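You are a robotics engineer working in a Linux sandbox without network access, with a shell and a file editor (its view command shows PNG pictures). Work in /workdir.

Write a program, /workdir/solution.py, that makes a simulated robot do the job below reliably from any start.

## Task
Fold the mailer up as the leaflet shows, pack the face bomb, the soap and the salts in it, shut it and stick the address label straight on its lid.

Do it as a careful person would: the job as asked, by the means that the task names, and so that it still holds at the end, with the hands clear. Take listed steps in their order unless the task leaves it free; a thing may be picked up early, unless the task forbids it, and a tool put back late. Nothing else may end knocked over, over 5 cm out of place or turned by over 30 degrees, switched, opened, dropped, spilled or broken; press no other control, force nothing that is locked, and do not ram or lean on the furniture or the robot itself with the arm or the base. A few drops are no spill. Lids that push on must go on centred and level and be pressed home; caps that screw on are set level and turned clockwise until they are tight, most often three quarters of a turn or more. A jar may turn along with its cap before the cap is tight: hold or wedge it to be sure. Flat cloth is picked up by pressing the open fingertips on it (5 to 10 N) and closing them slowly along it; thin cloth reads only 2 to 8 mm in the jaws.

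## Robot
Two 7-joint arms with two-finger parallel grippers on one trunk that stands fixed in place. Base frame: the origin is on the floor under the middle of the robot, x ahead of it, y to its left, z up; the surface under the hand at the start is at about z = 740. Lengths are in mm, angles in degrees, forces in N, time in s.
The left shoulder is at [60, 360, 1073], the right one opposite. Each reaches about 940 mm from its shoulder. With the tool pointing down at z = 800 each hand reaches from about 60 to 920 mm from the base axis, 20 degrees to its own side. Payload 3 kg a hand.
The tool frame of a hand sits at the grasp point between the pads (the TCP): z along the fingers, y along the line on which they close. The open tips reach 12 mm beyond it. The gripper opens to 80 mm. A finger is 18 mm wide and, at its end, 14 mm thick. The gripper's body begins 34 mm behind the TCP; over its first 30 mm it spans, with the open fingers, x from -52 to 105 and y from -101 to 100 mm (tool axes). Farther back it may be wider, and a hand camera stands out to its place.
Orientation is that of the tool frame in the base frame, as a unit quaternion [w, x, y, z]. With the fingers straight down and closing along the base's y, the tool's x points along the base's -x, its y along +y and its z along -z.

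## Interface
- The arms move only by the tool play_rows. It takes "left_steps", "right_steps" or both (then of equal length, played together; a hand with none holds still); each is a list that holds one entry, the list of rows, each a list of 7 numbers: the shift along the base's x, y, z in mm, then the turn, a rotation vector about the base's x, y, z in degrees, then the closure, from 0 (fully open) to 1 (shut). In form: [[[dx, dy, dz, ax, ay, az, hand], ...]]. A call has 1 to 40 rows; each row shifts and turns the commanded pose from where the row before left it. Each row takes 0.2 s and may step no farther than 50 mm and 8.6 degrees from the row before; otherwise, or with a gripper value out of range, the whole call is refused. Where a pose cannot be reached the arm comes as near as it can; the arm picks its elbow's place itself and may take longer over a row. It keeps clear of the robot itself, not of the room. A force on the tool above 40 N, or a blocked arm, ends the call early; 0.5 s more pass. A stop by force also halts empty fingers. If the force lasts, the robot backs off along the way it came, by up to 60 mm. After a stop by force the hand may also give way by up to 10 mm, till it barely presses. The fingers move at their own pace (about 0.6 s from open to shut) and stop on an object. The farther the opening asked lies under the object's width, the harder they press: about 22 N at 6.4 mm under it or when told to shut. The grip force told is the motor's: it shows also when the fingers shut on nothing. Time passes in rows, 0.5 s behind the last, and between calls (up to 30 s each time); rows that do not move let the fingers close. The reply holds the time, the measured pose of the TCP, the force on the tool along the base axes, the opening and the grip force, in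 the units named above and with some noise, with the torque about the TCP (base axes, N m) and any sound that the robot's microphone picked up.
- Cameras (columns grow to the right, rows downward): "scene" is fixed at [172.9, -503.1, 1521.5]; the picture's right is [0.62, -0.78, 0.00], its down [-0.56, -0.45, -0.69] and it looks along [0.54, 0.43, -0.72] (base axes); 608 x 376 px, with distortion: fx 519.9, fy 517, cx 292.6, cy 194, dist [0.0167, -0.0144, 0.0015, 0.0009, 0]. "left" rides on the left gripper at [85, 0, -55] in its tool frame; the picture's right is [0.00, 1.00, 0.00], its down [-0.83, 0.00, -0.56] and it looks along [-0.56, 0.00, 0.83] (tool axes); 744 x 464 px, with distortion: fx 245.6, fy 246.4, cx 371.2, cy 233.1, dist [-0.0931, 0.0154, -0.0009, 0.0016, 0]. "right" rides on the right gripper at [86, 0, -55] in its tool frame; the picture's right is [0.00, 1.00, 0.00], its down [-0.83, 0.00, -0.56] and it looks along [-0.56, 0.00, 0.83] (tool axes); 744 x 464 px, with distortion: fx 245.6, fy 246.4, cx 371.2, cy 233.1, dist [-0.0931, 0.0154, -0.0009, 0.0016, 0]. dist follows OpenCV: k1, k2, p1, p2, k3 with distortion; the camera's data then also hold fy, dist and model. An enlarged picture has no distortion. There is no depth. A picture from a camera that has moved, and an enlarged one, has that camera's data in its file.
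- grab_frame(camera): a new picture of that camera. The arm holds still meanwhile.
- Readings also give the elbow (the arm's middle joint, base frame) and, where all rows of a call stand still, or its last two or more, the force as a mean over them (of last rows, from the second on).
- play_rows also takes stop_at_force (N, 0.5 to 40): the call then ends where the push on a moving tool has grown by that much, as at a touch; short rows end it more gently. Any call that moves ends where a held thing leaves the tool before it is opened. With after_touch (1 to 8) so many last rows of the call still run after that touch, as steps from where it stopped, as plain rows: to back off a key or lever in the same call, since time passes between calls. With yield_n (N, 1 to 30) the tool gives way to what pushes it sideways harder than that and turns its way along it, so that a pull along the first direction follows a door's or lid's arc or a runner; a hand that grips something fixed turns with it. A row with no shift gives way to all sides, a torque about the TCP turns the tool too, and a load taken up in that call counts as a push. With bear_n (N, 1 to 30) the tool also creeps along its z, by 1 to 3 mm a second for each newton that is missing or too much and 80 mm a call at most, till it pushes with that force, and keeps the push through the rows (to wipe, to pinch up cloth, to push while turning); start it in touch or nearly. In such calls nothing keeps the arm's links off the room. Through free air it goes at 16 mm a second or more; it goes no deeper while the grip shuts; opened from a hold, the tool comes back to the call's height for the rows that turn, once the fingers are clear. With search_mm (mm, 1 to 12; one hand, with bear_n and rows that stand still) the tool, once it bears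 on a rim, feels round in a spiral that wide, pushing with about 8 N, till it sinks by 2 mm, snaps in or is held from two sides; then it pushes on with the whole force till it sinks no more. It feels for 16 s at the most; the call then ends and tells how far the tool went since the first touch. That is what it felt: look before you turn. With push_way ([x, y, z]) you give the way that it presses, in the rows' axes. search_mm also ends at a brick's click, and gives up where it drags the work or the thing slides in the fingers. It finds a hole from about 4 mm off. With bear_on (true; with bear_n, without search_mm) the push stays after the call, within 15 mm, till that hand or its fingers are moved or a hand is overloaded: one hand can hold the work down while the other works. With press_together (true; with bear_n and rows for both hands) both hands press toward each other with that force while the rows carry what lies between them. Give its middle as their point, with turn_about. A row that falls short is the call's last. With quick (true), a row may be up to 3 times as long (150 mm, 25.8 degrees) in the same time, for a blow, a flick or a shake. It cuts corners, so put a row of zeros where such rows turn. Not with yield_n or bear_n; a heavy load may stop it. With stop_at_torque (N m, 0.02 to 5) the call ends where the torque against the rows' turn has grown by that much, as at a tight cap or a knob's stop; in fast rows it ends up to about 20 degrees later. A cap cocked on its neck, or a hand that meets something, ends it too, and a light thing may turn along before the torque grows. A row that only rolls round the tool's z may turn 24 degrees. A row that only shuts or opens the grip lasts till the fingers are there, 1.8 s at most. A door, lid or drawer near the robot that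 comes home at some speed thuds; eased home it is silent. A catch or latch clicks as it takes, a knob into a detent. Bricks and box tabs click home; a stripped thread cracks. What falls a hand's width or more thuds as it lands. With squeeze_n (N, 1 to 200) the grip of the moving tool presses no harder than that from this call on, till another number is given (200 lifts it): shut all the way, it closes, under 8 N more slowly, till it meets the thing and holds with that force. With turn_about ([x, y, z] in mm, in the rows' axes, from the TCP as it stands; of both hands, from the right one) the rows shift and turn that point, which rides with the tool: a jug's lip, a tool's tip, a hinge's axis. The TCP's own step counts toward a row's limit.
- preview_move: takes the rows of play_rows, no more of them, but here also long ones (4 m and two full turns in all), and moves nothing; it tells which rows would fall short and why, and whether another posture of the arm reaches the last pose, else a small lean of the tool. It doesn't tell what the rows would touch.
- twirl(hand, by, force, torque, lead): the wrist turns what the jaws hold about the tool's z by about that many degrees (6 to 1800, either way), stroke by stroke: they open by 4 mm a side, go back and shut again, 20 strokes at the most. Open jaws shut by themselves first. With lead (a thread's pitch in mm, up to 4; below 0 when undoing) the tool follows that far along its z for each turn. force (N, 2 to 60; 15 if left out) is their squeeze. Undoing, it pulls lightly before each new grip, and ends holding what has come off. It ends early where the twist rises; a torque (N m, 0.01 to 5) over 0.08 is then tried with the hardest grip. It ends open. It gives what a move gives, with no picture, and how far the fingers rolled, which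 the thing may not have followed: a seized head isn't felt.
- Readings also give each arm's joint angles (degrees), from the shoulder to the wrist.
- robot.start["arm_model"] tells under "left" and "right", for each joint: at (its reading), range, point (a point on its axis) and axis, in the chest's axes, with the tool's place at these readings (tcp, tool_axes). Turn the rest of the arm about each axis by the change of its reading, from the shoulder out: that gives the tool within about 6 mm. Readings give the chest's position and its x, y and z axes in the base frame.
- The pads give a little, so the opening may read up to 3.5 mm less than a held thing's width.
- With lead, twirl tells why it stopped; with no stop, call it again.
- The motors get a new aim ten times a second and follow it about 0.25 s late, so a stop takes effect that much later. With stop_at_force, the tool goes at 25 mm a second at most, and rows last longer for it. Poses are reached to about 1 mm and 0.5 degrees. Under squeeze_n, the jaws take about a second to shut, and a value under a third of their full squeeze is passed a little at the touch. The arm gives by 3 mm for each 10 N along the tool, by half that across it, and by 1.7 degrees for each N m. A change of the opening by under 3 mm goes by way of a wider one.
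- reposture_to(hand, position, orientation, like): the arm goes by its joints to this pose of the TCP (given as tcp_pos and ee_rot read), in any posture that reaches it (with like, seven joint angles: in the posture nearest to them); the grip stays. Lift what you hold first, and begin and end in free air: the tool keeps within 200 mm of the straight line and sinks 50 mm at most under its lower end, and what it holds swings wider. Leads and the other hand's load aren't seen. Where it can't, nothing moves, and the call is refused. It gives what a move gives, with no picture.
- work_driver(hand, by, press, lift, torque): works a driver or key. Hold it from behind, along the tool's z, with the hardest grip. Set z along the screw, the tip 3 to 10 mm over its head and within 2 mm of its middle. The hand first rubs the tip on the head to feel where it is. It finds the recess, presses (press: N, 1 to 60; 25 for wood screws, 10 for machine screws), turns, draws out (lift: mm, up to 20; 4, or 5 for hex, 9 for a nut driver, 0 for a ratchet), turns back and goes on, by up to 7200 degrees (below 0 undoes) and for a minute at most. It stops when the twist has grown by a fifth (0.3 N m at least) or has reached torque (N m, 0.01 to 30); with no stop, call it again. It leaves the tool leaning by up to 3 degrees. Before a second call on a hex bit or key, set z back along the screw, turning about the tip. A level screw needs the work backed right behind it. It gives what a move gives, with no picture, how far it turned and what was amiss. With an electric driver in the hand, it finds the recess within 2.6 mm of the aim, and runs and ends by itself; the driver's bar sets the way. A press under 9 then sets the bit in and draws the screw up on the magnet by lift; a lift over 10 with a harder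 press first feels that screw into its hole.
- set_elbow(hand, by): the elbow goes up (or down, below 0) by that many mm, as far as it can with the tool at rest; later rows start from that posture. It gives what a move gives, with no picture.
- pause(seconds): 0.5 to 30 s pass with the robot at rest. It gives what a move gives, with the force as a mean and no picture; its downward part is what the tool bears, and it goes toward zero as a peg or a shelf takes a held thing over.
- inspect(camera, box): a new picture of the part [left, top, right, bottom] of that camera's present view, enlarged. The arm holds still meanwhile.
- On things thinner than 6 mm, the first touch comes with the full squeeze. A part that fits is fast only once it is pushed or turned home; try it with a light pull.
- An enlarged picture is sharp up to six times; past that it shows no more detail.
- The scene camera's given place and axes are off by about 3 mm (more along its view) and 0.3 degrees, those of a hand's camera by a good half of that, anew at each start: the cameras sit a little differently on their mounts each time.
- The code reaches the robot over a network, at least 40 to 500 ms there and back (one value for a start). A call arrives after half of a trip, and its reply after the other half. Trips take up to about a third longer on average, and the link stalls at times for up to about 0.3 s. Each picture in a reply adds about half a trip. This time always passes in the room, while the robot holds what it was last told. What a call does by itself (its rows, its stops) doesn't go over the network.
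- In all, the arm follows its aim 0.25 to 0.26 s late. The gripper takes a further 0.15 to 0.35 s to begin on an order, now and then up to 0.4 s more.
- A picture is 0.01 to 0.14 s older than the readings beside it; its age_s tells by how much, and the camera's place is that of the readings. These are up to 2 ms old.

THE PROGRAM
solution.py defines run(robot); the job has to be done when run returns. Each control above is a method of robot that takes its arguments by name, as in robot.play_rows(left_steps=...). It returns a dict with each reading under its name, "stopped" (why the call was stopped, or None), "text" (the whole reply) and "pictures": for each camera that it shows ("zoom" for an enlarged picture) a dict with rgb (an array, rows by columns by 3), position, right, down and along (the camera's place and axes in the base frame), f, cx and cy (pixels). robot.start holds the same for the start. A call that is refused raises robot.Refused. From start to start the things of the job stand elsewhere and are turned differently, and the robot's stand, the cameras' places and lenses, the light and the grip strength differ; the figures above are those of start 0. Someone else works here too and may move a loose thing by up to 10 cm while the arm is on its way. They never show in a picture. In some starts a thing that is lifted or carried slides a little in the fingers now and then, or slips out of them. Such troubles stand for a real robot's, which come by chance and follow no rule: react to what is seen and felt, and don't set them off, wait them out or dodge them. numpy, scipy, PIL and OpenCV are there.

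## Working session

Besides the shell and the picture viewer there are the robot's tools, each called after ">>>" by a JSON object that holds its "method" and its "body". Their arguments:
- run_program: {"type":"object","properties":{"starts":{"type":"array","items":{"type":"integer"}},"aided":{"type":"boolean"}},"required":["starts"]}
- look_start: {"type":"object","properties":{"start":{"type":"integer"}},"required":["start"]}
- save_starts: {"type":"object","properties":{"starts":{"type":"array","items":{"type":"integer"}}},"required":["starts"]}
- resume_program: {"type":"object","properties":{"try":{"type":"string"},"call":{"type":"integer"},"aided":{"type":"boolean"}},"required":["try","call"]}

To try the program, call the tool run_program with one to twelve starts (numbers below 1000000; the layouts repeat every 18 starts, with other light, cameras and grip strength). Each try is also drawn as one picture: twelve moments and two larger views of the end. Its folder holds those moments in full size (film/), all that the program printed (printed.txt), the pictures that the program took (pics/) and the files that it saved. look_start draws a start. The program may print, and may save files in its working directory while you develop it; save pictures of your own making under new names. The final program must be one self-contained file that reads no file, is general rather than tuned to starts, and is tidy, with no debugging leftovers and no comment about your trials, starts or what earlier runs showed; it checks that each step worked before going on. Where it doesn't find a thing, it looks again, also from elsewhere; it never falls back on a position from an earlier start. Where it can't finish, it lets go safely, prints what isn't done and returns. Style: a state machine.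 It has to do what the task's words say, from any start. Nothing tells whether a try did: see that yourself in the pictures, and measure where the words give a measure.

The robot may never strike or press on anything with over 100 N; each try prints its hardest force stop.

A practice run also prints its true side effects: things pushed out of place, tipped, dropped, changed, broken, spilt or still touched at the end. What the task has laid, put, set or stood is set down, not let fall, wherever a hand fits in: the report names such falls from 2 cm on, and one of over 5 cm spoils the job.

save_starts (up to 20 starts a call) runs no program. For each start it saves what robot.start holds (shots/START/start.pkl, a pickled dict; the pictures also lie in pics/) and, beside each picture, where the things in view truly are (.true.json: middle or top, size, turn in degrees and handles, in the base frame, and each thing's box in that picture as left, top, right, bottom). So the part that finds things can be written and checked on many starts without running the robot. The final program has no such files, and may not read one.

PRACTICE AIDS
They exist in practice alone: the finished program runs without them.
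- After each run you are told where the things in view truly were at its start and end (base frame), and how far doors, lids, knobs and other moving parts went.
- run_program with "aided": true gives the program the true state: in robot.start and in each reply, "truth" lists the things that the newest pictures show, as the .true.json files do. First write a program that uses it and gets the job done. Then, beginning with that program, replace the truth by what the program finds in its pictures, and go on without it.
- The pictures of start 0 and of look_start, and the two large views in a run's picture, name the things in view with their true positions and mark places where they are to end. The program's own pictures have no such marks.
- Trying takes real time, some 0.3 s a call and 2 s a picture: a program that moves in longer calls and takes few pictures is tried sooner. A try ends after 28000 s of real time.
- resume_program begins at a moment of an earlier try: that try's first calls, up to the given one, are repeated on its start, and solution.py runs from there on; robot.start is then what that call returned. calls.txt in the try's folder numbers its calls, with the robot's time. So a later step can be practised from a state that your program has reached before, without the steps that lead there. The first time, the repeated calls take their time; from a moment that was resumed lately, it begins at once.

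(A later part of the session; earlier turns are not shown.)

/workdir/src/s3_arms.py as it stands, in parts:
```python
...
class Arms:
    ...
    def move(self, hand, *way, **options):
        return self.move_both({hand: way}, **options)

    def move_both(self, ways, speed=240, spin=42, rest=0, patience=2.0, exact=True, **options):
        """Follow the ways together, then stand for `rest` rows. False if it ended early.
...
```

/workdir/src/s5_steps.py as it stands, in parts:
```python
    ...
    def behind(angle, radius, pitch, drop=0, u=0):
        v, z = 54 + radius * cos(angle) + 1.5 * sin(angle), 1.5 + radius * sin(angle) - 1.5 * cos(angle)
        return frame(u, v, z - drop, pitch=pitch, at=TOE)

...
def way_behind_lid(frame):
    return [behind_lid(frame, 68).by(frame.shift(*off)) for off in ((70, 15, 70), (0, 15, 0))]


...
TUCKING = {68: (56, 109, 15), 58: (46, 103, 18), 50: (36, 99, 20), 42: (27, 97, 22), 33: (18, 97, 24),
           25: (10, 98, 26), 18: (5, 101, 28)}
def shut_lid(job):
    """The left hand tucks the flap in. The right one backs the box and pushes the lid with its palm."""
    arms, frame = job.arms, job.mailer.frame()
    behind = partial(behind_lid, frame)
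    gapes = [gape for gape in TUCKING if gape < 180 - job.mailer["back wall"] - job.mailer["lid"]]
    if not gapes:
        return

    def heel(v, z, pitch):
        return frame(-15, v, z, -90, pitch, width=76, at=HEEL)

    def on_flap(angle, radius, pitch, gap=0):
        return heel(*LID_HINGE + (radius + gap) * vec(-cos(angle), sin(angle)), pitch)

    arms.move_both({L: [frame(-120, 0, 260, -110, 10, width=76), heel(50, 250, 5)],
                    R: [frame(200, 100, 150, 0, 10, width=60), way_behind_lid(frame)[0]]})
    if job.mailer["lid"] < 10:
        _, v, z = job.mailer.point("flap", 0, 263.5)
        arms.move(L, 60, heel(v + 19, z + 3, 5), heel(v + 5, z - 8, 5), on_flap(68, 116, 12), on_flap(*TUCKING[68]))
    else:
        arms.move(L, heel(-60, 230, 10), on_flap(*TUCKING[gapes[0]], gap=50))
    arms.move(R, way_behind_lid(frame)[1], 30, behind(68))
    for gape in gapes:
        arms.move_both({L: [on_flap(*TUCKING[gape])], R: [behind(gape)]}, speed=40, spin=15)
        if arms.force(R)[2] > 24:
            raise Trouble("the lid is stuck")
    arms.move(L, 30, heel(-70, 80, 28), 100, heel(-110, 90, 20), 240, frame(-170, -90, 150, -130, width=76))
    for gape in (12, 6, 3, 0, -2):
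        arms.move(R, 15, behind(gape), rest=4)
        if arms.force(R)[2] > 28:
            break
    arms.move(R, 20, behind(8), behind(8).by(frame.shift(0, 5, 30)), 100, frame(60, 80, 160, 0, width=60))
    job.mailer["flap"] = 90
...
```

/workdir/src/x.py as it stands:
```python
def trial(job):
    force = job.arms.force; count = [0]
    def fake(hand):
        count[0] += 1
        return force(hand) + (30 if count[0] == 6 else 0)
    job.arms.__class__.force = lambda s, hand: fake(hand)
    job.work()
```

```bash
cd /workdir; cat src/s1_geometry.py; sed -n 305,335p src/s5_steps.py
```

```text
"""Fold a mailer, pack three goods in it, shut it and stick the address label on its lid.

Lengths are in mm, angles in degrees, forces in N. Places on the mailer are given as (u, v, z):
from the middle of its base toward its right wall, toward its lid, and up from the table.
"""
import re
from collections import Counter, namedtuple
from contextlib import suppress
from copy import copy
from functools import partial
from itertools import product

import cv2
import numpy as np
from scipy.optimize import least_squares
from scipy.spatial.transform import Rotation

L, R = "left", "right"
HANDS = (L, R)
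OTHER = {L: R, R: L}
SIDE = {L: -1, R: 1}
TABLE = 740.0
SHOULDER = {L: (60.0, 360.0, 1073.0), R: (60.0, -360.0, 1073.0)}
# The wrist, in tool axes, and how far from the shoulder it gets with ease.
WRIST, REACH = (0, 0, -210), 780

# Points on the end of the fingers, in tool axes. The toe is on the camera's side.
TIP, TOE, HEEL = (0, 0, 12.2), (8.7, 0, 12.2), (-8.7, 0, 12.2)
FINGER = 14.0


class Trouble(Exception):
    """A step did not go as planned. back_to names an earlier step that has to be done again."""

    def __init__(self, message, back_to=None):
        super().__init__(message)
        self.back_to = back_to


# ------------------------------------------------------------------------------ geometry

def vec(*values):
    return np.array(values, float)


def sin(angle):
    return np.sin(np.radians(angle))


def cos(angle):
    return np.cos(np.radians(angle))


def bearing(x, y):
    return np.degrees(np.arctan2(y, x))


def wrap(angle, period=360):
    return (angle + period / 2) % period - period / 2


def unit(vectors):
    return vectors / (np.linalg.norm(vectors, axis=-1, keepdims=True) + 1e-9)


def dot(a, b):
    return (a * b).sum(-1)


X, Y, Z = np.eye(3)


def rot(axis, angle=1.0):
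    return cv2.Rodrigues(np.radians(angle) * np.asarray(axis, float))[0]


def turn_between(a, b):
    """The rotation vector, in degrees, from pose a to pose b."""
    return np.degrees(Rotation.from_matrix(b.axes @ a.axes.T).as_rotvec())


def rectangle(u0, u1, v0, v1):
    return [(u0, v0), (u1, v0), (u1, v1), (u0, v1)]


class Pose(namedtuple("Pose", "place axes width")):
    """Where a hand's TCP is, how the tool is turned and how far the jaws are open."""

    def by(self, shift):
        return self._replace(place=self.place + shift)

    def up(self, height):
        return self.by(height * Z)

    def grip(self, width):
        return self._replace(width=width)

    def turned(self, about, axis, angle):
        turn = rot(axis, angle)
        return Pose(about + turn @ (self.place - about), turn @ self.axes, self.width)

    def point(self, local):
        return np.asarray(local) @ self.axes.T + self.place


class Frame:
    """Level axes on the table. With side -1, all that is given in them is mirrored in u."""

    def __init__(self, x, y, yaw, side=1):
        self.origin, self.yaw, self.side = vec(x, y, TABLE), yaw, side
        self.axes = rot(Z, yaw)

    def shift(self, u, v, z=0):
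        return self.axes @ vec(self.side * u, v, z)

    def point(self, u, v, z=0):
        return self.origin + self.shift(u, v, z)

    def local(self, point):
        return (point - self.origin) @ self.axes

    def near(self, other, distance, angle=180):
        return np.linalg.norm(self.origin - other.origin) <= distance and abs(wrap(self.yaw - other.yaw)) <= angle

    def __call__(self, u, v, z, head=-90, pitch=0, roll=0, width=0, at=TIP):
        """The pose that brings the tool's point `at` to (u, v, z).

        head is the side that the camera is on, counted from +u. pitch leans the wrist toward
        the camera, roll toward the side 90 degrees anticlockwise from it.
        """
        if self.side < 0:
            head, roll, at = 180 - head, -roll, vec(1, -1, 1) * at
        axes = rot(Z, self.yaw + head) @ rot(Y, pitch) @ rot(X, 180 - roll)
        return Pose(self.point(u, v, z) - axes @ vec(*at), axes, width)


ROOM = Frame(0, 0, 0)


def hand_parts(pose):
    """The convex parts of a hand, each as points all over it."""
    wrist = [(55 * cos(a), 55 * sin(a), z) for a in range(0, 360, 45) for z in (-110, -270)]
    camera = [(x, y, z) for x, z in ((99, -49), (113, -69), (92, -83), (78, -63)) for y in (-13, 13)]
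    finger = ((0, 12.2), (FINGER, 12.2), (26, -34), (0, -34))
    parts = [product((-22, 22), (-101, 101), (-34, -100)), product((-52, -30), (-17, 17), (-45, -80)), camera, wrist]
    parts += [[(x, side * (pose.width / 2 + y), z) for x in (-9, 9) for y, z in finger] for side in (-1, 1)]
    corners = [pose.point(vec(*part)) for part in parts]
    return [np.linspace(part, part[:, None], 9).reshape(-1, 3) for part in corners]


# ------------------------------------------------------------------------------ the mailer

# A panel hangs on its parent by a crease that lies `at` along `out` in the flat blank.
Panel = namedtuple("Panel", "parent out at outline")
CARD = 3.0
LID_HINGE, LID_LENGTH, LID_TOP = vec(54, 59.5), 104.5, 60.0


def cut_blank():
    """The mailer's panels, each with its outline in the flat blank, anticlockwise."""
    def mirrored(outline, su, sv=1):
        return [(su * u, sv * v) for u, v in outline][::su * sv]

    flap = [(82.5, 216.5), (82.5, 248), (77, 262), (62.5, 268)]
    ear = [(95, 57), (141, 57), (145, 61), (144.5, 94), (119, 108), (95, 110)]
    wing = [(87, 115), (95, 116), (103, 119), (111, 125), (120, 134), (129, 147), (136, 159),
            (136, 193), (87, 210)]
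    inner = [(163, -51.5), (219, -48.3), (219, 48.3), (163, 51.5)]
    panels = {"base": Panel(None, None, 0, rectangle(-98.2, 98.2, -54, 54)),
              "front wall": Panel("base", -Y, 54, rectangle(-95, 95, -112, -54)),
              "back wall": Panel("base", Y, 54, rectangle(-95, 95, 54, 112)),
              "lid": Panel("back wall", Y, 112, rectangle(-87, 87, 112, 216.5)),
              "flap": Panel("lid", Y, 216.5, flap + mirrored(flap, -1))}
    for name, side in SIDE.items():
        for part, parent, at, outline in (
                ("front ear", "front wall", 95, mirrored(ear, 1, -1)),
                ("back ear", "back wall", 95, ear),
                ("wing", "lid", 87, wing),
                ("outer wall", "base", 98.2, rectangle(98.2, 156.2, -55.5, 55.5)),
                ("wall top", name + " outer wall", 156.2, rectangle(156.2, 163, -51.5, 51.5)),
                ("inner wall", name + " wall top", 163, inner)):
            panels[f"{name} {part}"] = Panel(parent, side * X, at, mirrored(outline, side))
    return panels


PANELS = cut_blank()
NAMES = list(PANELS)
SPOT = ("x", "y", "yaw")


def borders(outline):
    """The outward normals of a convex outline's sides, and their distances from the origin."""
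    corners = vec(*outline)
    normals = unit((np.roll(corners, -1, 0) - corners) @ [[0, -1], [1, 0]])
    return normals, dot(normals, corners)


BORDERS = [borders(panel.outline) for panel in PANELS.values()]


def outside(border, points):
    """How far points lie outside a convex outline; below 0 within it."""
    return (points[..., :2] @ border[0].T - border[1]).max(-1)


def sample_rims(step=4.0):
    """Points along all cut edges and creases: panel, place, outward normal, whether it is cut."""
    rows = []
    for index, panel in enumerate(PANELS.values()):
        corners = vec(*panel.outline)
        for a, b, normal in zip(corners, np.roll(corners, -1, 0), BORDERS[index][0]):
            count = int(np.linalg.norm(b - a) / step)
            for place in (a + (b - a) * (k + 0.5) / count for k in range(count)):
                joins = [i for i, border in enumerate(BORDERS) if outside(border, place + normal / 2) < 0]
                if not joins or joins[0] < index:
                    rows.append((index, (*place, 0), (*normal, 0), not joins))
    return [np.array(column) for column in zip(*rows)]


RIM_PANEL, RIM_PLACE, RIM_NORMAL, RIM_CUT = sample_rims()


class Mailer(dict):
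    """The mailer's place (x, y, yaw) and the angle of each crease, by its panel's name.

    "rock" is how far the base has risen about its back edge, outweighed by a half-raised lid.
    """

    def __missing__(self, name):
        return 0.0

    def changed(self, values):
        return Mailer({**self, **dict(values)})

    def spot(self):
        return vec(*(self[key] for key in SPOT))

    def frame(self, hand=R):
        """Its axes, mirrored for the left hand, so that +u is on that hand's side."""
        return Frame(*self.spot(), SIDE[hand])

    def panels(self):
        """For each panel, the turn and the shift that take it from the flat blank into the room."""
        frame = self.frame()
        rocked = frame.axes @ rot(X, -self["rock"])
        placed = {"base": (rocked, frame.point(0, 54, CARD / 2) - rocked @ Y * 54)}
        for name in NAMES[1:]:
            parent, out, at, _ = PANELS[name]
            turn, shift = placed[parent]
            folded = turn @ rot((out[1], -out[0], 0), self[name] + (name == "back wall") * self["rock"])
            placed[name] = folded, shift + (turn - folded) @ out * at
        return [np.array(column) for column in zip(*placed.values())]

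    def point(self, name, u, v):
        """Where a panel's point (u, v) of the flat blank is now, in the mailer's axes."""
        turn, shift = (column[NAMES.index(name)] for column in self.panels())
        return self.frame().local(turn @ vec(u, v, 0) + shift)


        return beside_side(job.mailer, hand, u + np.sqrt(121 ** 2 - (height - z) ** 2) - 11)

    shares = np.linspace(0, np.clip(1.02 - edge_height() / height, 0, 1), 16)
    arms.move(hand, beside_side(job.mailer, hand).up(50))
    arms.move_both({holder: map(holding, shares), hand: [beside_side(job.mailer, hand)]})
    arms.move(hand, 40, under_edge(shares[-1]), rest=2)
    lowered = arms.move_both({holder: map(holding, shares[::-1]), hand: map(under_edge, shares[::-1])},
                             rest=2, stop_at_force=16)
    if not lowered:
        raise Trouble(f"the mailer has slid in the {holder} hand")
    job.check_hold()
    if not job.measure(panels, dict(zip(panels, (35, 10, 10)))) or edge_height() < 65:
        raise Trouble(f"the {hand} side has not stayed up")


def rolling_way(mailer, hand):
    """The way on which the back of a finger stands a side up and rolls it over, ending astride it."""
    frame, back = mailer.frame(hand), (0, 30 + FINGER, 12.2)

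    def on_wall(angle, head, pitch, roll, at, width=0):
        u, z = 98.2 + 105 * cos(angle) + 1.5 * sin(angle), 1.5 + 105 * sin(angle) - 1.5 * cos(angle)
        return frame(u, -10, z, head, pitch, roll, width, at)

    leaning = on_wall(60, -84, 15, 26, (0, FINGER, 12.2))
    return [on_wall(46, -10, 24, 5, HEEL), on_wall(49, -35, 24, 15, (-8.7, 7, 12.2)),
            on_wall(54, -60, 18, 24, (-8.7, FINGER, 12.2)), leaning, leaning.grip(60),
            on_wall(82, -88, 15, 20, back, 60), on_wall(92, -90, 15, 16, back, 60),
            *(frame(u, -10, z, -90, 15, roll, 60, back) for u, z, roll in ((78, 102, 12), (60, 91, 6), (50, 77, 0))),
            frame(93, -5, 60, -90, 10, width=60), frame(93, -2, 45, -90, 8, width=60), frame(94.5, 4, 24, -90, 6, width=60)]
```

```bash
cd /workdir; cat src/s2_vision.py
```

```text
# ------------------------------------------------------------------------------ seeing

class View:
    """A picture with its camera. mount corrects the camera: a shift and a turn in its own axes."""

    def __init__(self, picture, mount, hands=()):
        self.picture, self.mount = picture, mount
        self.focus = vec(picture["f"], picture.get("fy", picture["f"]))
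        self.middle = vec(picture["cx"], picture["cy"])
        self.lens = vec(*picture.get("dist", np.zeros(5)))
        rgb = cv2.GaussianBlur(np.float32(picture["rgb"]), (0, 0), 0.7)
        dull = rgb[(rgb.min(2) > 0.75 * rgb.max(2)) & (rgb.min(2) > 50)]
        cast = np.median(dull / dull.mean(1, keepdims=True), 0) if len(dull) else np.ones(3)
        self.rgb = rgb / np.float32(cast)
        red, green, blue = self.rgb.transpose(2, 0, 1)
        self.light = self.rgb.mean(2)
        self.pink = red - green + np.minimum(blue - green, 2 * (red - blue)) / 2
        self.hidden = np.zeros_like(self.light)
        for pose in hands:
            for part in hand_parts(pose):
                self.hide(part)

    def tint(self, hue, saturation):
        """From 0 to 1, how far each pixel has a colour."""
        hsv = cv2.cvtColor(self.rgb, cv2.COLOR_RGB2HSV)
        fits = (np.abs(wrap(hsv[..., 0] - hue)) < 24) & (hsv[..., 2] > 35)
        return np.clip(2.5 * hsv[..., 1] / saturation - 0.75, 0, 1) * fits

    def darker(self, share):
        """From 0 to 1, how far each pixel has less than this share of the table's light."""
        return np.clip(0.5 + 4 * (share - self.light / np.percentile(self.light, 88)), 0, 1)

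    def camera(self):
        """The camera's place, and its axes as columns."""
        axes = vec(*(self.picture[key] for key in ("right", "down", "along"))).T
        return self.picture["position"] + axes @ self.mount[:3], axes @ rot(self.mount[3:])

    def onto(self, origin, axes):
        """The view as it would be if the plane with this origin and these axes were the table."""
        view = copy(self)
        view.picture = {key: self.picture[key] @ axes for key in ("right", "down", "along")}
        view.picture["position"] = (self.picture["position"] - origin) @ axes + TABLE * Z
        return view

    def project(self, points):
        """Pixels of points; far outside the picture for those that are out of sight."""
        eye, axes = self.camera()
        local = (points - eye) @ axes
        x, y = np.moveaxis(local[..., :2] / np.maximum(local[..., 2:], 1), -1, 0)
        k1, k2, p1, p2, k3 = self.lens
        r2 = np.minimum(x * x + y * y, 6)
        radial = 1 + r2 * (k1 + r2 * (k2 + r2 * k3)) + (r2 < 6) * 2 * (p1 * y + p2 * x)
        return np.stack([x * radial + p2 * r2, y * radial + p1 * r2], -1) * self.focus + self.middle

    def hide(self, body):
        """Mark what a convex body covers as not to be trusted."""
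        eye, axes = self.camera()
        points = body[unit(body - eye) @ axes[:, 2] > 0.3]
        if len(points) and np.linalg.norm(body.mean(0) - eye) > 40:
            hull = cv2.convexHull(np.int32(self.project(points)))
            cv2.fillConvexPoly(self.hidden, hull, 1)
            cv2.polylines(self.hidden, [hull], True, 1, 7)

    @staticmethod
    def sample(image, pixels, beyond=0):
        return cv2.remap(image, np.float32(pixels), None, cv2.INTER_LINEAR, borderValue=beyond)


# How a thing looks from above at some height, within a window (half its width and length). Each
# patch is an outline and how much of the colour it has. After `period` it looks the same again.
Looks = namedtuple("Looks", "colour height window period patches")


def disc(radius):
    return [(radius * cos(a), radius * sin(a)) for a in range(0, 360, 10)]


def coloured(hue, saturation):
    return lambda view: view.tint(hue, saturation)


def slate(view):
    return np.maximum(view.tint(216, 0.15) * view.darker(0.65), view.darker(0.3))


LABEL_OUTLINE, FEEDER_OUTLINE = rectangle(-30, 30, -40, 40), rectangle(-60, 60, -17, 101)
BLANK = Looks(coloured(336, 0.23), CARD, (245, 290), 360, [(panel.outline, 1) for panel in PANELS.values()])
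FEEDER = Looks(slate, 75, (80, 120), 360, [(FEEDER_OUTLINE, 1), (LABEL_OUTLINE, 0)])
LABEL = Looks(BLANK.colour, LID_TOP, (42, 48), 180, [(rectangle(-50, 50, -50, 50), 1), (LABEL_OUTLINE, 0)])
GOODS = {"face bomb": Looks(coloured(46, 0.5), 10, (34, 34), 1, [(disc(23), 1)]),
         "soap": Looks(coloured(260, 0.27), 22, (32, 32), 1, [(disc(22), 1), (disc(16), 0.4)]),
         "salts": Looks(coloured(142, 0.25), 25, (30, 40), 180, [(rectangle(-20, 20, -30, 30), 1)])}


def locate(view, looks, near, reach, step, yaws):
    """The best match of a thing within `reach` of a place: its score, 1 at most, and its frame."""
    half = int((reach + np.hypot(*looks.window)) / step)
    ticks = np.arange(-half, half + 1) * step
    points = np.stack(np.meshgrid(ticks + near[0], ticks + near[1], TABLE + looks.height), -1)[:, :, 0]
    plan = view.sample(np.float32(looks.colour(view) * (1 - view.hidden)), view.project(points))

    corner = np.int32(vec(*looks.window) / step)
    model = np.zeros(8 * corner[::-1] + 4, np.float32)
    for outline, value in looks.patches:
        cv2.fillPoly(model, [np.int32((vec(*outline) / step + corner) * 4 + 2)], value)
    model = cv2.resize(model, None, fx=0.25, fy=0.25, interpolation=cv2.INTER_AREA)

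    def match(yaw):
        turned = cv2.warpAffine(plan, cv2.getRotationMatrix2D((half, half), float(yaw), 1), plan.shape)
        misfit, _, spot, _ = cv2.minMaxLoc(cv2.matchTemplate(turned, model, cv2.TM_SQDIFF))
        x, y, _ = Frame(*near[:2], yaw).point(*(spot + corner - half) * step)
        return 1 - misfit / (model ** 2).sum(), Frame(x, y, yaw)

    return max(map(match, yaws), key=lambda found: found[0])


def find(views, looks):
    """Roughly where a thing lies in the robot's reach, or None."""
    step, yaws = max(looks.window) ** 0.5 / 3, np.arange(0, looks.period, 6)
    score, frame = max((locate(view, looks, (620, 0), 600, step, yaws) for view in views),
                       key=lambda found: found[0])
    return frame if score > 0.25 else None


def pinpoint(view, looks, rough, turn=14):
    """Exactly where a thing lies that is seen from straight above, or None."""
    turns = np.linspace(-turn, turn, 4 * turn + 1) if looks.period > 1 else vec(0)
    score, frame = locate(view, looks, rough.origin, 20, 0.6, rough.yaw + turns)
    return frame if score > 0.25 else None


def with_side(view, looks, frame):
    """The looks of a good for a camera close by, which sees its side too."""
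    eye, top = frame.local(view.camera()[0]), vec(*looks.patches[0][0])
    foot = top + (eye[:2] - top) * (looks.height - 4) / eye[2]
    return looks._replace(patches=[(foot, 1), *looks.patches])


def rim_points(mailer):
    """All rim points in the room, with their outward normals and those of their panels."""
    turns, shifts = (column[RIM_PANEL] for column in mailer.panels())
    return dot(turns, RIM_PLACE[:, None]) + shifts, dot(turns, RIM_NORMAL[:, None]), turns[:, :, 2]


def first_hit(mailer, eye, rays, margin):
    """How far each ray from the eye runs before it meets each panel; panels by rays."""
    lengths = []
    for turn, shift, border in zip(*mailer.panels(), BORDERS):
        start, way = (eye - shift) @ turn, rays @ turn
        length = -start[2] / (way[:, 2] + 1e-9)
        meets = (length > 0) & (outside(border, start + way * length[:, None]) < margin)
        lengths.append(np.where(meets, length, np.inf))
    return np.array(lengths)


Edges = namedtuple("Edges", "rim offset pixel across found")


def find_edges(view, mailer, reach):
    """Look for the rims that should show, up to `reach` pixels from where the model has them.

    A rim shows as a step in pinkness where it stands against the room. Against another panel,
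    a cut edge shows as a thin line that is not pink.
    """
    eye, _ = view.camera()
    points, outward, face = rim_points(mailer)
    rays, distance = unit(points - eye), np.linalg.norm(points - eye, axis=1)
    aside = unit(np.cross(np.cross(face, outward), rays))
    clear = [np.isinf(first_hit(mailer, eye, unit(points + way * aside - eye), 1.5).min(0)) for way in (6, -6)]
    aside[clear[1]] *= -1
    hits = first_hit(mailer, eye, rays, 2.0)
    hits[RIM_PANEL, np.arange(len(rays))] = np.inf
    facing = RIM_CUT & (dot(outward, rays) < -0.8 * np.abs(dot(face, rays)))
    step, line = clear[0] != clear[1], ~clear[0] & ~clear[1] & facing & (points[:, 2] > TABLE + 8)
    shows = (hits.min(0) > distance - 3) & (line | step)
    near_face = -np.sign(dot(face, rays))[:, None] * face
    offset = np.where(RIM_CUT[:, None], np.where(facing[:, None], -aside, near_face), aside) * step[:, None] * CARD / 2
    pixel = view.project(points + offset)
    along = unit(view.project(points + offset + np.cross(face, outward)) - pixel)
    across = along @ [[0, -1], [1, 0]]
    across *= np.sign(dot(across, view.project(points + offset + aside) - pixel))[:, None]
    rim = np.flatnonzero(shows & (view.sample(view.hidden, pixel[None], 1)[0] < 0.5))
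    offset, pixel, along, across, step = (a[rim] for a in (offset, pixel, along, across, step))
    if not len(rim):
        return Edges(rim, offset, pixel, across, step)

    wide, rows = 7, np.arange(len(rim))
    shifts = np.arange(-2 * reach - wide, 2 * reach + wide + 1) / 2
    grid = pixel[:, None] + across[:, None] * shifts[:, None]
    pink = np.mean([view.sample(view.pink, grid + k * along[:, None]) for k in (-1.5, 0, 1.5)], 0)

    def beside(k, profile=pink):
        return profile[:, wide + k:len(shifts) - wide + k]

    response = np.where(step[:, None], beside(-3) - beside(3),
                        np.minimum(beside(-wide), beside(wide)) - (beside(-1) + beside(1)) / 2)
    best = response.argmax(1)
    inner = beside(-wide)[rows, best]
    found = ((inner > 0.16 * beside(-wide, view.sample(view.light, grid))[rows, best] + 2)
             & (response[rows, best] > np.where(step, 0.4, 0.3) * inner)
             & (best > 0) & (best < 4 * reach))
    return Edges(rim, offset, pixel + across * shifts[wide + best][:, None], across, found)


def agreement(views, mailer, reach=3):
    """How much of the pictures' edges the model explains, less half of the rim points it misses."""
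    edges = [find_edges(view, mailer, reach) for view in views]
    return sum(len(np.unique(e.pixel[e.found] // 3 @ (1, 1000))) - 0.5 * (~e.found).sum() for e in edges)


def share_found(views, mailer, names=NAMES):
    """The share of these panels' rims that shows where the model has it."""
    edges = [find_edges(view, mailer, 3) for view in views]
    panels = [NAMES.index(name) for name in names]
    found = np.concatenate([e.found[np.isin(RIM_PANEL[e.rim], panels)] for e in edges])
    return found.sum() / (len(found) + 2)


def refine(views, mailer, free, mounts=(), reaches=(10, 5, 3)):
    """Fit the named values of the mailer, and the given camera mounts in place, to the views."""
    mount_spread = np.tile((2, 2, 3, 0.2, 0.2, 0.2), len(mounts))
    first = vec(*(mailer[name] for name in free))

    def misfit(values):
        for mount, new in zip(mounts, values[len(free):].reshape(-1, 6)):
            mount[:] = new
        points = rim_points(mailer.changed(zip(free, values)))[0]
        gaps = [dot(view.project(points[e.rim] + e.offset) - e.pixel, e.across)[e.found]
                for view, e in zip(views, edges)]
        return np.concatenate(gaps + [(values[:len(free)] - first) / 10, values[len(free):] / mount_spread])

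    values = np.concatenate([first, *mounts])
    for reach in reaches:
        edges = [find_edges(view, mailer, reach) for view in views]
        values = least_squares(misfit, values, loss="cauchy", f_scale=reach / 4, max_nfev=12).x
        misfit(values)
        mailer = mailer.changed(zip(free, values))
    return mailer


def shadow(view, mailer):
    """The mailer's looks from one camera: its panels as they cover the table."""
    eye, frame, patches = view.camera()[0], mailer.frame(), []
    for turn, shift, panel in zip(*mailer.panels(), PANELS.values()):
        rays = vec(*panel.outline) @ turn[:, :2].T + shift - eye
        points = eye + rays * (TABLE + 30 - eye[2]) / np.minimum(rays[:, 2:], -20)
        patches.append((frame.local(points)[:, :2], 1))
    return BLANK._replace(height=30, patches=patches)


def recognise(views, guesses, names):
    """The mailer as the views show it, with the named creases looked for at any angle.

    The first of the guesses is the most likely one.
    """
    def merit(mailer, reach=3):
        doubt = sum(min(abs(mailer[name] - guesses[0][name]) / 4, 6) for name in names)
        under_table = max(TABLE - 3 - rim_points(mailer)[0][:, 2].min(), 0)
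        return agreement(views, mailer, reach) - doubt - 5 * under_table

    def search(guess):
        guess = refine(views, guess, SPOT)
        for span in (120, 12):
            for name in names:
                angles = np.clip(guess[name] + np.arange(-span, span + 1, 3), -48, 93 if name == "lid" else 123)
                guess = max((guess.changed({name: angle}) for angle in np.unique(angles)), key=partial(merit, reach=4))
            guess = refine(views, guess, [*SPOT, *names], reaches=(7, 3))
        return guess

    found = [max(map(search, guesses), key=merit)]
    if share_found(views, found[0]) < 0.6:
        for view in views:
            guess = guesses[0]
            _, frame = locate(view, shadow(view, guess), guess.spot(), 130, 4, guess["yaw"] + np.arange(-42, 43, 3))
            found.append(search(guess.changed(zip(SPOT, (*frame.origin[:2], frame.yaw)))))
    return max(found, key=merit)
```

```bash
cd /workdir; cat src/s3_arms.py src/s4_bench.py; cat src/d_spy.py
```

```text
# ------------------------------------------------------------------------------ moving

STIFFNESS = vec(5.5, 5.5, 2.6)
FULL_SQUEEZE = 200
ELBOW_OUT = [-75, 64, 103, 143, -66, 60, 10]


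class Arms:
    """Moves the hands along ways, and keeps their commanded poses and the latest readings.

    A way is a list of poses. A number in it sets the speed, in mm/s, from there on.
    """

    def __init__(self, robot):
        self.robot, self.reading, self.clicks = robot, robot.start, 0
        self.aim = {hand: self.pose(hand) for hand in HANDS}
        self.mounts = {camera: np.zeros(6) for camera in (L, R, "scene")}

    def pose(self, hand):
        w, x, y, z = self.reading[f"{hand}_ee_rot"]
        return Pose(vec(*self.reading[f"{hand}_tcp_pos"]), Rotation.from_quat([x, y, z, w]).as_matrix(),
                    self.reading[f"{hand}_width"])

    def force(self, hand):
        return vec(*self.reading.get(f"{hand}_mean force", self.reading[f"{hand}_force"]))

    def lag(self, hand):
        """How far the hand has fallen short of its commanded place."""
        return self.aim[hand].place - self.pose(hand).place

    def view(self, camera):
        picture = self.robot.grab_frame(camera=camera)["pictures"][camera]
        return View(picture, self.mounts[camera], [self.pose(hand) for hand in HANDS])

    def note(self, reply):
        self.reading = reply
        self.clicks += "".join(re.findall("heard:.*", reply["text"])).count("click")
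        return reply

    def pause(self, seconds):
        self.note(self.robot.pause(seconds=seconds))

    def adopt(self, hand):
        """The robot has made the measured pose the commanded one."""
        self.aim[hand] = self.pose(hand).grip(self.aim[hand].width)

    def rows(self, hand, way, speed, spin):
        """The pose at the end of each row of a way."""
        last, poses = self.aim[hand], []
        for goal in way:
            if not isinstance(goal, Pose):
                speed = goal
                continue
            shift, turn = goal.place - last.place, turn_between(last, goal)
            count = max(1, int(np.ceil(max(np.linalg.norm(shift) / speed, np.linalg.norm(turn) / spin) / 0.2)))
            poses += [Pose(last.place + shift * share, rot(turn, share) @ last.axes, goal.width)
                      for share in np.arange(1, count + 1) / count]
            last = goal
        return poses

    def steps(self, poses):
        """The robot's arguments for rows that end at these poses."""
        def step(a, b):
            return vec(*(b.place - a.place), *turn_between(a, b), np.clip(1 - b.width / 80, 0, 1)).tolist()

        return {f"{hand}_steps": [list(map(step, [self.aim[hand], *way], way))] for hand, way in poses.items()}

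    def move(self, hand, *way, **options):
        return self.move_both({hand: way}, **options)

    def move_both(self, ways, speed=240, spin=42, rest=0, patience=2.0, exact=True, **options):
        """Follow the ways together, then stand for `rest` rows. False if it ended early.

        After a jolt both hands take up their poses again and go on, as long as patience lasts.
        """
        rows = {hand: self.rows(hand, way, speed, spin) for hand, way in ways.items()}
        count, done = max(map(len, rows.values())) + rest, 0
        rows = {hand: way + way[-1:] * (count - len(way)) for hand, way in rows.items()}
        while done < count:
            part = {hand: way[done:done + 40] for hand, way in rows.items()}
            reply = self.note(self.robot.play_rows(**self.steps(part), **options))
            self.aim.update({hand: way[-1] for hand, way in part.items()})
            if reply["stopped"]:
                still = {hand: [self.aim[hand]] for hand in HANDS if hand not in ways}
                for hand in HANDS:
                    self.adopt(hand)
                if "as was asked" in reply["stopped"]:
                    return False
                row = re.search(r"row (\d+)", reply["stopped"])
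                patience -= 0.25 if "held thing" in reply["stopped"] else 1.5
                if not row or patience < 0:
                    raise Trouble(reply["stopped"])
                done = max(0, done + int(row[1]) - 3)
                if still:
                    self.move_both(still, speed=12, rest=1, patience=patience)
                self.move_both({hand: [rows[hand][done]] for hand in rows}, speed=30, patience=patience)
                continue
            short = [hand for hand in ways if f"{hand} hand out of reach" in reply["text"]]
            for hand in short:
                self.adopt(hand)
            if short and exact:
                raise Trouble(f"the {short[0]} hand cannot reach")
            if short:
                return False
            done += 40
        return True

    def press(self, hand, pose, force, brace=0):
        """Bear down at a pose, and lean sideways with `brace` against what the other hand will do."""
        self.move(hand, pose.up(4), 10, pose.up(-5), rest=2)
        for braced in (0, 1, 1, 1):
            excess = self.force(hand) - force * Z - braced * brace
            if braced and np.abs(excess).max() < 1.5:
                break
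            self.move(hand, 8, self.aim[hand].by(excess / STIFFNESS), rest=2)

    def slack(self, hand):
        """The pose at which a hand would bear no load."""
        return self.aim[hand].by(self.force(hand) / STIFFNESS)

    def ease(self, hand, *way):
        """Take the load off a hand slowly, then go on. A jolt takes the load off as well."""
        unloaded = self.pose(hand).grip(self.aim[hand].width)
        with suppress(Trouble):
            self.move(hand, 12, unloaded, unloaded.up(4), patience=0)
        self.move(hand, *way)

    def back_off(self, hand, keep_grip):
        """Get a hand clear of whatever it is at: back along its fingers, then up and aside."""
        self.adopt(hand)
        if self.reading[f"{hand}_finger_force"] > 5 and self.pose(hand).width > 1.5 and not keep_grip:
            self.move(hand, self.aim[hand].grip(min(self.pose(hand).width + 16, 80)), patience=5)
        pose = self.aim[hand]
        if pose.place[2] < TABLE + 220:
            back = pose.by(-45 * pose.axes[:, 2])
            self.move(hand, 15, self.slack(hand), 60, back, patience=5, exact=False)
            clear = self.aim[hand].by((0, -70 * SIDE[hand], TABLE + 240 - self.aim[hand].place[2]))
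            self.move(hand, 150, clear, patience=5, exact=False)

    def park(self, poses):
        """Take hands to poses beside the mailer, elbows out, so that the wrists stay well bent."""
        self.move_both({hand: [pose] for hand, pose in poses.items()}, exact=False)
        for hand, pose in poses.items():
            drift = np.abs(vec(*self.reading[f"{hand}_joint angles"]) - ELBOW_OUT)[[1, 4, 5]]
            if drift.max() > 9 or not np.allclose(self.aim[hand].place, pose.place):
                x, y, z, w = Rotation.from_matrix(pose.axes).as_quat().tolist()
                reply = self.note(self.robot.reposture_to(hand=hand, position=pose.place.tolist(),
                                                          orientation=[w, x, y, z], like=ELBOW_OUT))
                self.aim[hand] = pose
                if reply["stopped"]:
                    self.adopt(hand)
                    raise Trouble(reply["stopped"])
# ------------------------------------------------------------------------------ the workbench

BLANK_MIDDLE = (0, 45)
# What the mailer and the hands keep clear of: the tray, the feeder and the far part of the table.
TRAY_BORDER = borders(rectangle(-132, 132, -59, 59))
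OBSTACLE_BORDERS = (TRAY_BORDER, borders([(-30, -40), (30, -40), *FEEDER_OUTLINE[1:], FEEDER_OUTLINE[0]]),
                    borders(rectangle(868, 2000, -2000, 2000)))
OBSTACLE_HEIGHTS, MARGIN = (30, 80, 30), 18
# From where a hand looks at the mailer: u, v, z, head and pitch.
LOOKOUTS = ((150, -70, 230, -32, 12), (140, -30, 310, -40, 0))


class Bench:
    """What is known of the things on the table, which hand holds the mailer and which carries a thing."""

    def __init__(self, robot):
        self.arms = Arms(robot)
        self.mailer = self.feeder = self.tray = None
        self.goods = {}
        self.hold, self.way_out = None, []
        self.laden, self.taken_at = None, None

    def free_hands(self):
        return [hand for hand in HANDS if not self.hold or self.hold[0] != hand]

    def scan(self, wanted):
        """Look over the table, from ever more places, until all wanted things are found."""
        views = []
        for stage in (((600, 360), (600, 160)), ((480, 260),), ((720, 260),), ((520, 480),)):
            for x, y in stage:
                self.arms.move_both({hand: [ROOM(x, -SIDE[hand] * y, 300, 180, -15)] for hand in HANDS})
                views += map(self.arms.view, HANDS)
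            found = {name: find(views, looks) for name, looks in wanted.items()}
            if all(found.values()):
                return found, views
        raise Trouble("cannot find the " + ", ".join(name for name in found if not found[name]))

    def look_down(self, hand, looks, rough, head=180):
        """Find a thing exactly, with the camera as nearly above it as the arm reaches, or give None."""
        shoulder = vec(*SHOULDER[hand][:2])
        for _ in range(3):
            out = rough.origin[:2] - shoulder - 70 * vec(cos(head), sin(head))
            x, y = shoulder + unit(out) * min(np.linalg.norm(out), 740)
            height = 240 if rough.near(self.mailer.frame(), 260) else looks.height + 130
            self.arms.move(hand, ROOM(x, y, height, head, width=80))
            found = pinpoint(self.arms.view(hand), looks, rough)
            if not found or found.near(rough, 15, 10):
                return found
            rough = found
        return None

    def look(self, *names, likely=None):
        """Look at the mailer with the free hands, and measure its place and the named creases."""
        x, y, yaw = self.mailer.spot()
        spot = np.clip((x, y, wrap(yaw)), (490, -140, -112), (590, 90, -76))
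        for lookout in LOOKOUTS:
            self.arms.park({hand: Frame(*spot, SIDE[hand])(*lookout, width=0 if hand == self.laden else 80)
                            for hand in self.free_hands()})
            if self.measure(names, likely):
                return
        raise Trouble("cannot make out the mailer")

    def measure(self, names=(), likely=None):
        """Measure the mailer from where the hands are. False if the pictures do not show it well."""
        views = [self.arms.view(hand) for hand in HANDS]
        found = recognise(views, [self.mailer.changed(likely), self.mailer] if likely else [self.mailer], names)
        if share_found(views, found) < 0.4:
            return False
        found["back wall"] += found.pop("rock", 0)
        self.mailer = found
        return True

    def expect(self, angles, *others):
        """See how the creases stand that should have these angles by now, and some others."""
        self.look(*angles, *others, likely=angles)

    def gaps(self, points, spot):
        """For each obstacle, how far some points of the mailer would be from it, were the mailer at a spot."""
        frame = Frame(*spot)
        return [outside(border, obstacle.local(some @ frame.axes.T + frame.origin))
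                for obstacle, border, some in zip((self.tray, self.feeder, ROOM), OBSTACLE_BORDERS, points)]

    def crowding(self, poses=()):
        """A function of a spot (x, y, yaw): how much too near each obstacle would be.

        It counts the mailer itself and hands at these poses, which go along with the mailer.
        """
        rim = rim_points(self.mailer)[0]
        points = self.mailer.frame().local(np.vstack([rim, *(part for pose in poses for part in hand_parts(pose))]))
        low = [points[points[:, 2] < height] for height in OBSTACLE_HEIGHTS]
        low = [some[np.unique(some[:, :2] // 8, axis=0, return_index=True)[1]] for some in low]
        return lambda spot: vec(*(np.linalg.norm(np.maximum(MARGIN - gap, 0), 6) for gap in self.gaps(low, spot)))

    def better_spot(self, hand, poses):
        """A spot in front of the robot with room and reach for a hand's poses; None if this one will do."""
        crowding, here, frame = self.crowding(poses), self.mailer.spot(), self.mailer.frame()

        def stretch(spot):
            wrists = (moved(pose, frame, Frame(*spot)).point(WRIST) for pose in poses)
            return max([0, *(np.linalg.norm(wrist - SHOULDER[hand]) - REACH for wrist in wrists)])

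        def drawbacks(spot):
            x, y, yaw = spot
            nearness = np.maximum(235 - vec(*self.gaps(np.zeros((2, 3)), spot)), 0)
            return [*crowding(spot) / 2, *nearness / 15, stretch(spot) / 2,
                    (x - 545) / 10, y / 35, (yaw + 92 - 0.06 * y) / 3]

        fits = [least_squares(drawbacks, (545, y, yaw)) for y in (-100, 1, 100) for yaw in (-110, -90)]
        best = min(fits, key=lambda fit: fit.cost).x
        best[2] = here[2] + wrap(best[2] - here[2])
        cramped = crowding(here).max() > crowding(best).max() + 8 or stretch(here) > stretch(best) + 8
        return best if cramped or np.any(np.abs(best - here) > (12, 20, 4)) else None

    def route(self, goal):
        """Spots that lead the mailer to a goal, clear of the obstacles."""
        crowding, here = self.crowding(), self.mailer.spot()
        straight = np.linspace(here, goal, int(abs(goal[2] - here[2]) / 6) + 5)

        def spots(between):
            return np.vstack([here, between.reshape(-1, 3), goal])

        def drawbacks(between):
            way = spots(between)
            middles = [(*Frame(*spot).point(*BLANK_MIDDLE)[:2], 8 * spot[2]) for spot in way]
            nearness = [np.hypot(crowding(0.6 * a + 0.4 * b), crowding(b)) for a, b in zip(way, way[1:])]
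            return np.c_[np.diff(middles, axis=0) / 3, nearness].ravel()

        count = len(straight) - 2
        linked = np.kron(np.eye(count + 1, count) + np.eye(count + 1, count, -1), np.ones((6, 3)))
        return spots(least_squares(drawbacks, straight[1:-1].ravel(), jac_sparsity=linked, max_nfev=30).x)

    def pinch(self, hand, wall, poses=()):
        """Hold the mailer by its front wall or this hand's side wall, where there is room for the poses."""
        anew = self.hold != (hand, wall)
        if anew:
            self.take_hold(hand, wall)
        goal = self.better_spot(OTHER[hand], poses)
        if goal is not None:
            self.carry(goal)
        if anew or goal is not None:
            self.look()

    def take_hold(self, hand, wall):
        if self.hold:
            self.let_go()
            self.look()
        frame = self.mailer.frame(hand)
        if wall == "front":
            grasp = frame(62, self.mailer.point("front wall", 0, -99)[1], 36, 2, 26, -4, 34)
            way = [frame(190, -70, 130, -20, 20, width=34), frame(65, -72, 100, 0, 26, -4, 34), grasp.up(40)]
        else:
            grasp = frame(95, -30, 38, -90, 25, width=44)
            way = [frame(190, -25, 120, -70, 20, width=44), grasp.up(45)]
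        self.arms.move(hand, *way, 100, grasp, grasp.grip(0), 10, grasp.grip(0).up(-2), rest=2, squeeze_n=FULL_SQUEEZE)
        self.hold, self.way_out = (hand, wall), [grasp, *way[::-1]]
        self.check_hold()

    def carry(self, goal):
        frame = self.mailer.frame()
        way = [moved(self.way_out[0].grip(0), frame, Frame(*spot)) for spot in self.route(goal)]
        self.arms.move(self.hold[0], 40, *(pose.up(2) for pose in way), 10, way[-1].up(-2), spin=15, rest=2)
        self.way_out = [moved(pose, frame, Frame(*goal)) for pose in self.way_out]
        self.mailer.update(zip(SPOT, goal))
        self.check_hold()

    def check_hold(self):
        hand, wall = self.hold
        if not 1.5 < self.arms.pose(hand).width < (6 if wall == "front" else 13):
            raise Trouble(f"the {hand} hand has no hold on the mailer")
        if self.arms.force(hand)[2] > 15:
            raise Trouble(f"the mailer has slid in the {hand} hand")

    def let_go(self):
        """End the hold on the mailer."""
        if self.hold:
            hand, (grasp, above, *away) = self.hold[0], self.way_out
            slack = self.arms.slack(hand)
            self.hold = None
            self.arms.move(hand, 10, slack, slack.grip(grasp.width), 100, above.by(slack.place - grasp.place), 240, *away)

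    def pick(self, hand, squeeze=FULL_SQUEEZE):
        self.laden, self.taken_at = hand, self.arms.aim[hand].grip(0)
        self.arms.move(hand, self.taken_at, rest=1, squeeze_n=squeeze)

    def set_down(self, pose):
        """Lower the carried thing toward a pose until it bears, and open the jaws a little."""
        arms, hand = self.arms, self.laden
        arms.move(hand, 15, pose.up(-2), stop_at_force=3)
        self.laden = None
        arms.move(hand, arms.aim[hand].grip(arms.pose(hand).width + 8), rest=1)

    def put_back(self):
        """Return the carried thing to where it was taken."""
        if hand := self.laden:
            self.arms.move(hand, self.taken_at.up(120), 80, self.taken_at.up(35))
            self.set_down(self.taken_at)
            self.arms.back_off(hand, False)


def moved(pose, old, new):
    """A pose that goes along when one frame is moved onto another."""
    return pose.turned(old.origin, Z, new.yaw - old.yaw).by(new.origin - old.origin)


# ---------------------------------------------------------------- development shim
import pickle, sys, time, traceback, builtins
RESUME = None; UNTIL = None; LOG = []; STATES = []; JOB = []; COUNT = [0]
def print(*a): LOG.append({'n': COUNT[0], 'say': ' '.join(map(str, a))[:420 if a[0] == 'EXC' else 130]})
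def plain(o):
    if isinstance(o, Mailer): return 'Mailer(%s)' % plain(dict(o))
    if isinstance(o, Frame): return 'Frame(%r,%r,%r,%r)' % (*map(float, o.origin[:2]), float(o.yaw), o.side)
    if isinstance(o, np.ndarray): return 'np.array(%r)' % o.tolist()
    if isinstance(o, dict): return '{' + ','.join(plain(k) + ':' + plain(v) for k, v in o.items() if k not in ('robot', 'reading', 'arms', 'failures')) + '}'
    if hasattr(o, '_fields'): return type(o).__name__ + '(' + ','.join(map(plain, o)) + ')'
    if isinstance(o, (list, tuple, set)): return type(o).__name__ + '([' + ','.join(map(plain, o)) + '])'
    return repr(o.item() if isinstance(o, np.generic) else o)
class Spy:
    def __init__(s, robot):
        s.robot, s.start, s.Refused = robot, robot.start, robot.Refused; s.keep('start', {}, robot.start)
    def keep(s, name, kw, r):
        e = {k: v for k, v in r.items() if k not in ('pictures', 'arm_model')}
        e.update(n=COUNT[0], call=name, cpu=time.process_time(), where=[(f.name, f.lineno) for f in traceback.extract_stack()[:-2] if f.filename == plain.__code__.co_filename])
        e['pictures'] = {c: dict(p, rgb=cv2.imencode('.png', np.uint8(p['rgb']))[1].tobytes()) for c, p in (r.get('pictures') or {}).items()}
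        if JOB: e['mailer'] = dict(JOB[0].mailer or {}); e['mounts'] = {c: m.copy() for c, m in JOB[0].arms.mounts.items()}
        LOG.append(e)
    def __getattr__(s, name):
        def call(**kw):
            COUNT[0] += 1; r = getattr(s.robot, name)(**kw); s.keep(name, kw, r); return r
        return call
def true_mailer(truth,m):
    T={t['name'][7:].replace('tuck ','').replace('lid wing','wing'):t for t in truth or [] if t['name'].startswith('mailer')}
    m=m.changed({n:t['now'] for n,t in T.items() if 'now' in t})
    if '' in T: m=m.changed({'x':T['']['centre'][0],'y':T['']['centre'][1],'yaw':m['yaw']+wrap(T['']['yaw']-m['yaw'])})
    piv=[n for n in T if 'pivot' in T[n] and 'ear' not in n and 'wing' not in n and (PANELS[n].parent=='base' or PANELS[n].parent in T and PANELS[PANELS[n].parent].parent in list(T)+['base'])]
    def res(x):
        k=m.changed(zip(('x','y','yaw'),x)); Rs,ts=k.panels()
        r=[(Rs[NAMES.index(n)]@(PANELS[n].out*PANELS[n].at)+ts[NAMES.index(n)]-T[n]['pivot'])[:2] for n in piv]
        return np.concatenate(r+[(x-[m['x'],m['y'],m['yaw']])*(1 if '' in T else .01)])
    return m.changed(zip(('x','y','yaw'),least_squares(res,[m['x'],m['y'],m['yaw']]).x))

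_measure = Bench.measure
def measure(job, names=(), likely=None):
    before = dict(job.mailer); ok = _measure(job, names, likely)
    if not ok: print('POOR FIT')
    LOG.append({'n': COUNT[0], 'measure': 2, 'names': names, 'before': before, 'likely': likely, 'after': dict(job.mailer)})
    return ok
Bench.measure = measure
class Enough(BaseException): pass
def run(robot):
    if RESUME: COUNT[0] = RESUME['n']
    job = Job(Spy(robot)); JOB.append(job); step = job.step
    def logged():
        STATES.append({'n': COUNT[0], 'state': job.state, 'job': plain(job.__dict__), 'arms': plain(job.arms.__dict__)}); print('==', job.state)
        if job.state == UNTIL: raise Enough()
        return step()
    if RESUME: job.__dict__.update(eval(RESUME['job'])); job.arms.__dict__.update(eval(RESUME['arms']))
    Job.step = lambda s: logged()
    try: trial(job) if 'trial' in globals() else job.work()
    except Enough: pass
    except Exception as x: print('EXC', repr(x)[:200], [f.name + ':%d' % f.lineno for f in traceback.extract_tb(x.__traceback__)][3:])
    finally: pickle.dump({'log': LOG, 'states': STATES}, open('S.pkl', 'wb'))
```

```bash
cd /workdir; cat ed.py; PYTHONPATH=. python3 - <<'E'
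p='src/s5_steps.py'; s=open(p).read()
a='''    gapes = [gape for gape in TUCKING if gape < 180 - job.mailer["back wall"] - job.mailer["lid"]]
    if not gapes:
        return
'''
b='''    if job.mailer["lid"] > 75:
        return
'''
assert a in s; s=s.replace(a,b)
a='''        arms.move(L, 60, heel(v + 19, z + 3, 5), heel(v + 5, z - 8, 5), on_flap(68, 116, 12), on_flap(*TUCKING[68]))
    else:
        arms.move(L, heel(-60, 230, 10), on_flap(*TUCKING[gapes[0]], gap=50))
    arms.move(R, way_behind_lid(frame)[1], 30, behind(68))
    for gape in gapes:
        arms.move_both({L: [on_flap(*TUCKING[gape])], R: [behind(gape)]}, speed=40, spin=15)
'''
b='''        arms.move(L, 60, heel(v + 19, z + 3, 5), heel(v + 5, z - 8, 5))
    arms.move(L, 60, on_flap(68, 116, 12), on_flap(*TUCKING[68]))
    arms.move(R, way_behind_lid(frame)[1], 30, behind(68))
    for gape, fingers in TUCKING.items():
        arms.move_both({L: [on_flap(*fingers)], R: [behind(gape)]}, speed=40, spin=15)
'''
assert a in s; s=s.replace(a,b)
open(p,'w').write(s)
E
./mk x.py "@80_130:shut lid" "=peel label"
```

```text
import glob
def sub(old,new,count=1):
    hits=[f for f in glob.glob('/workdir/src/s[0-9]*.py') if old in open(f).read()]
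    assert len(hits)==1 and (count==0 or open(hits[0]).read().count(old)==count),(old[:70],hits)
    s=open(hits[0]).read().replace(old,new); open(hits[0],'w').write(s)
def between(a,b,new):
    """replace from the start of a up to the start of b (or the file's end)"""
    hits=[f for f in glob.glob('/workdir/src/s[0-9]*.py') if a in open(f).read()]; assert len(hits)==1,(a,hits)
    s=open(hits[0]).read(); assert s.count(a)==1,a; i=s.index(a); j=s.index(b,i+1) if b else len(s); open(hits[0],'w').write(s[:i]+new+s[j:])
080_start130 301 shut lid
```

>>> {"method": "resume_program", "body": {"try": "080_start130", "call": 301, "aided": true}}

```text
start 130: the program ran to its end; ended at 955 s after 141 calls; force stops 0; side effects: none; picture: runs/083_start130/film.png
truly, at the start (base frame, mm): mailer middle [578.0, -73.0, 741.0], turned -105.0 degrees; face bomb middle [866.0, 281.0, 756.0], turned 34.0 degrees; mailer inside top [581.0, -74.0, 743.0], turned -105.0 degrees; soap middle [781.0, 278.0, 754.0], turned 92.0 degrees; salts middle [696.0, 275.0, 755.0], turned 92.0 degrees; address label middle [679.0, -375.0, 815.0], turned -57.0 degrees; mailer right outer wall middle [544.0, -196.0, 741.0], turned to -0.0 degrees (shut 90.0, open 0.0); mailer right wall top middle [536.0, -227.0, 741.0], turned to 0.0 degrees (shut 90.0, open 0.0); mailer right front ear middle [468.0, -166.0, 741.0], turned to -0.0 degrees (shut 90.0, open 0.0); mailer right inner wall middle [527.0, -258.0, 741.0], turned to 0.0 degrees (shut 90.0, open 0.0); mailer right back ear middle [625.0, -209.0, 741.0], turned to 0.0 degrees (shut 90.0, open 0.0); mailer left inner wall middle [628.0, 112.0, 741.0], turned to 0.0 degrees (shut 90.0, open 0.0); mailer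 left wall top middle [619.0, 81.0, 741.0], turned to 0.0 degrees (shut 90.0, open 0.0); mailer front wall middle [498.0, -51.0, 741.0], turned to 0.0 degrees (shut 90.0, open 0.0); mailer back wall middle [658.0, -95.0, 741.0], turned to -0.0 degrees (shut 90.0, open 0.0); order pan middle [781.0, 278.0, 745.0], turned 92.0 degrees
truly, at the end (base frame, mm): mailer middle [526.0, -22.0, 741.0], turned -105.0 degrees; mailer inside top [530.0, -23.0, 743.0], turned -105.0 degrees; salts middle [522.0, -19.0, 754.0], turned 76.0 degrees; address label middle [679.0, -375.0, 815.0], turned -57.0 degrees; mailer right lid wing middle [502.0, -104.0, 814.0], turned to 92.9 degrees (shut 90.0, open 0.0); mailer left lid wing middle [546.0, 62.0, 814.0], turned to 93.2 degrees (shut 90.0, open 0.0); mailer tuck flap middle [472.0, -8.0, 857.0], turned to 47.4 degrees (shut 90.0, open 0.0); mailer right wall top middle [502.0, -114.0, 800.0], turned to 85.9 degrees (shut 90.0, open 0.0); mailer left wall top middle [551.0, 70.0, 800.0], turned to 86.1 degrees (shut 90.0, open 0.0); mailer left front ear middle [519.0, 78.0, 771.0], turned to 89.4 degrees (shut 90.0, open 0.0); mailer right front ear middle [471.0, -106.0, 771.0], turned to 89.4 degrees (shut 90.0, open 0.0); mailer lid middle [537.0, -25.0, 831.0], turned to 51.9 degrees (shut 90.0, open 0.0); mailer right outer wall middle [501.0, -117.0, 771.0], turned to 89.5 degrees (shut 90.0, open 0.0); mailer left outer wall middle [551.0, 73.0, 771.0], turned to 89.5 degrees (shut 90.0, open 0.0); mailer front wall middle [472.0, -8.0, 770.0], turned to 85.8 degrees (shut 90.0, open 0.0); order pan middle [781.0, 278.0, 745.0], turned 92.0 degrees
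truly, parts that move: mailer right outer wall turns from 90 (shut) to 0 (open) degrees: -0 at the start, -0 to 89.5 on the way, 89.5 at the end; mailer right wall top turns from 90 (shut) to 0 (open) degrees: 0 at the start, 0 to 86 on the way, 85.9 at the end; mailer right front ear turns from 90 (shut) to 0 (open) degrees: -0 at the start, -0 to 89.4 on the way, 89.4 at the end; mailer right inner wall turns from 90 (shut) to 0 (open) degrees: 0 at the start, 0 to 93.4 on the way, 93.4 at the end; mailer right back ear turns from 90 (shut) to 0 (open) degrees: 0 at the start, 0 to 89.5 on the way, 89.5 at the end; mailer left inner wall turns from 90 (shut) to 0 (open) degrees: 0 at the start, 0 to 93.2 on the way, 93.2 at the end; mailer left wall top turns from 90 (shut) to 0 (open) degrees: 0 at the start, 0 to 86.2 on the way, 86.1 at the end; mailer front wall turns from 90 (shut) to 0 (open) degrees: 0 at the start, 0 to 85.8 on the way, 85.8 at the end
```

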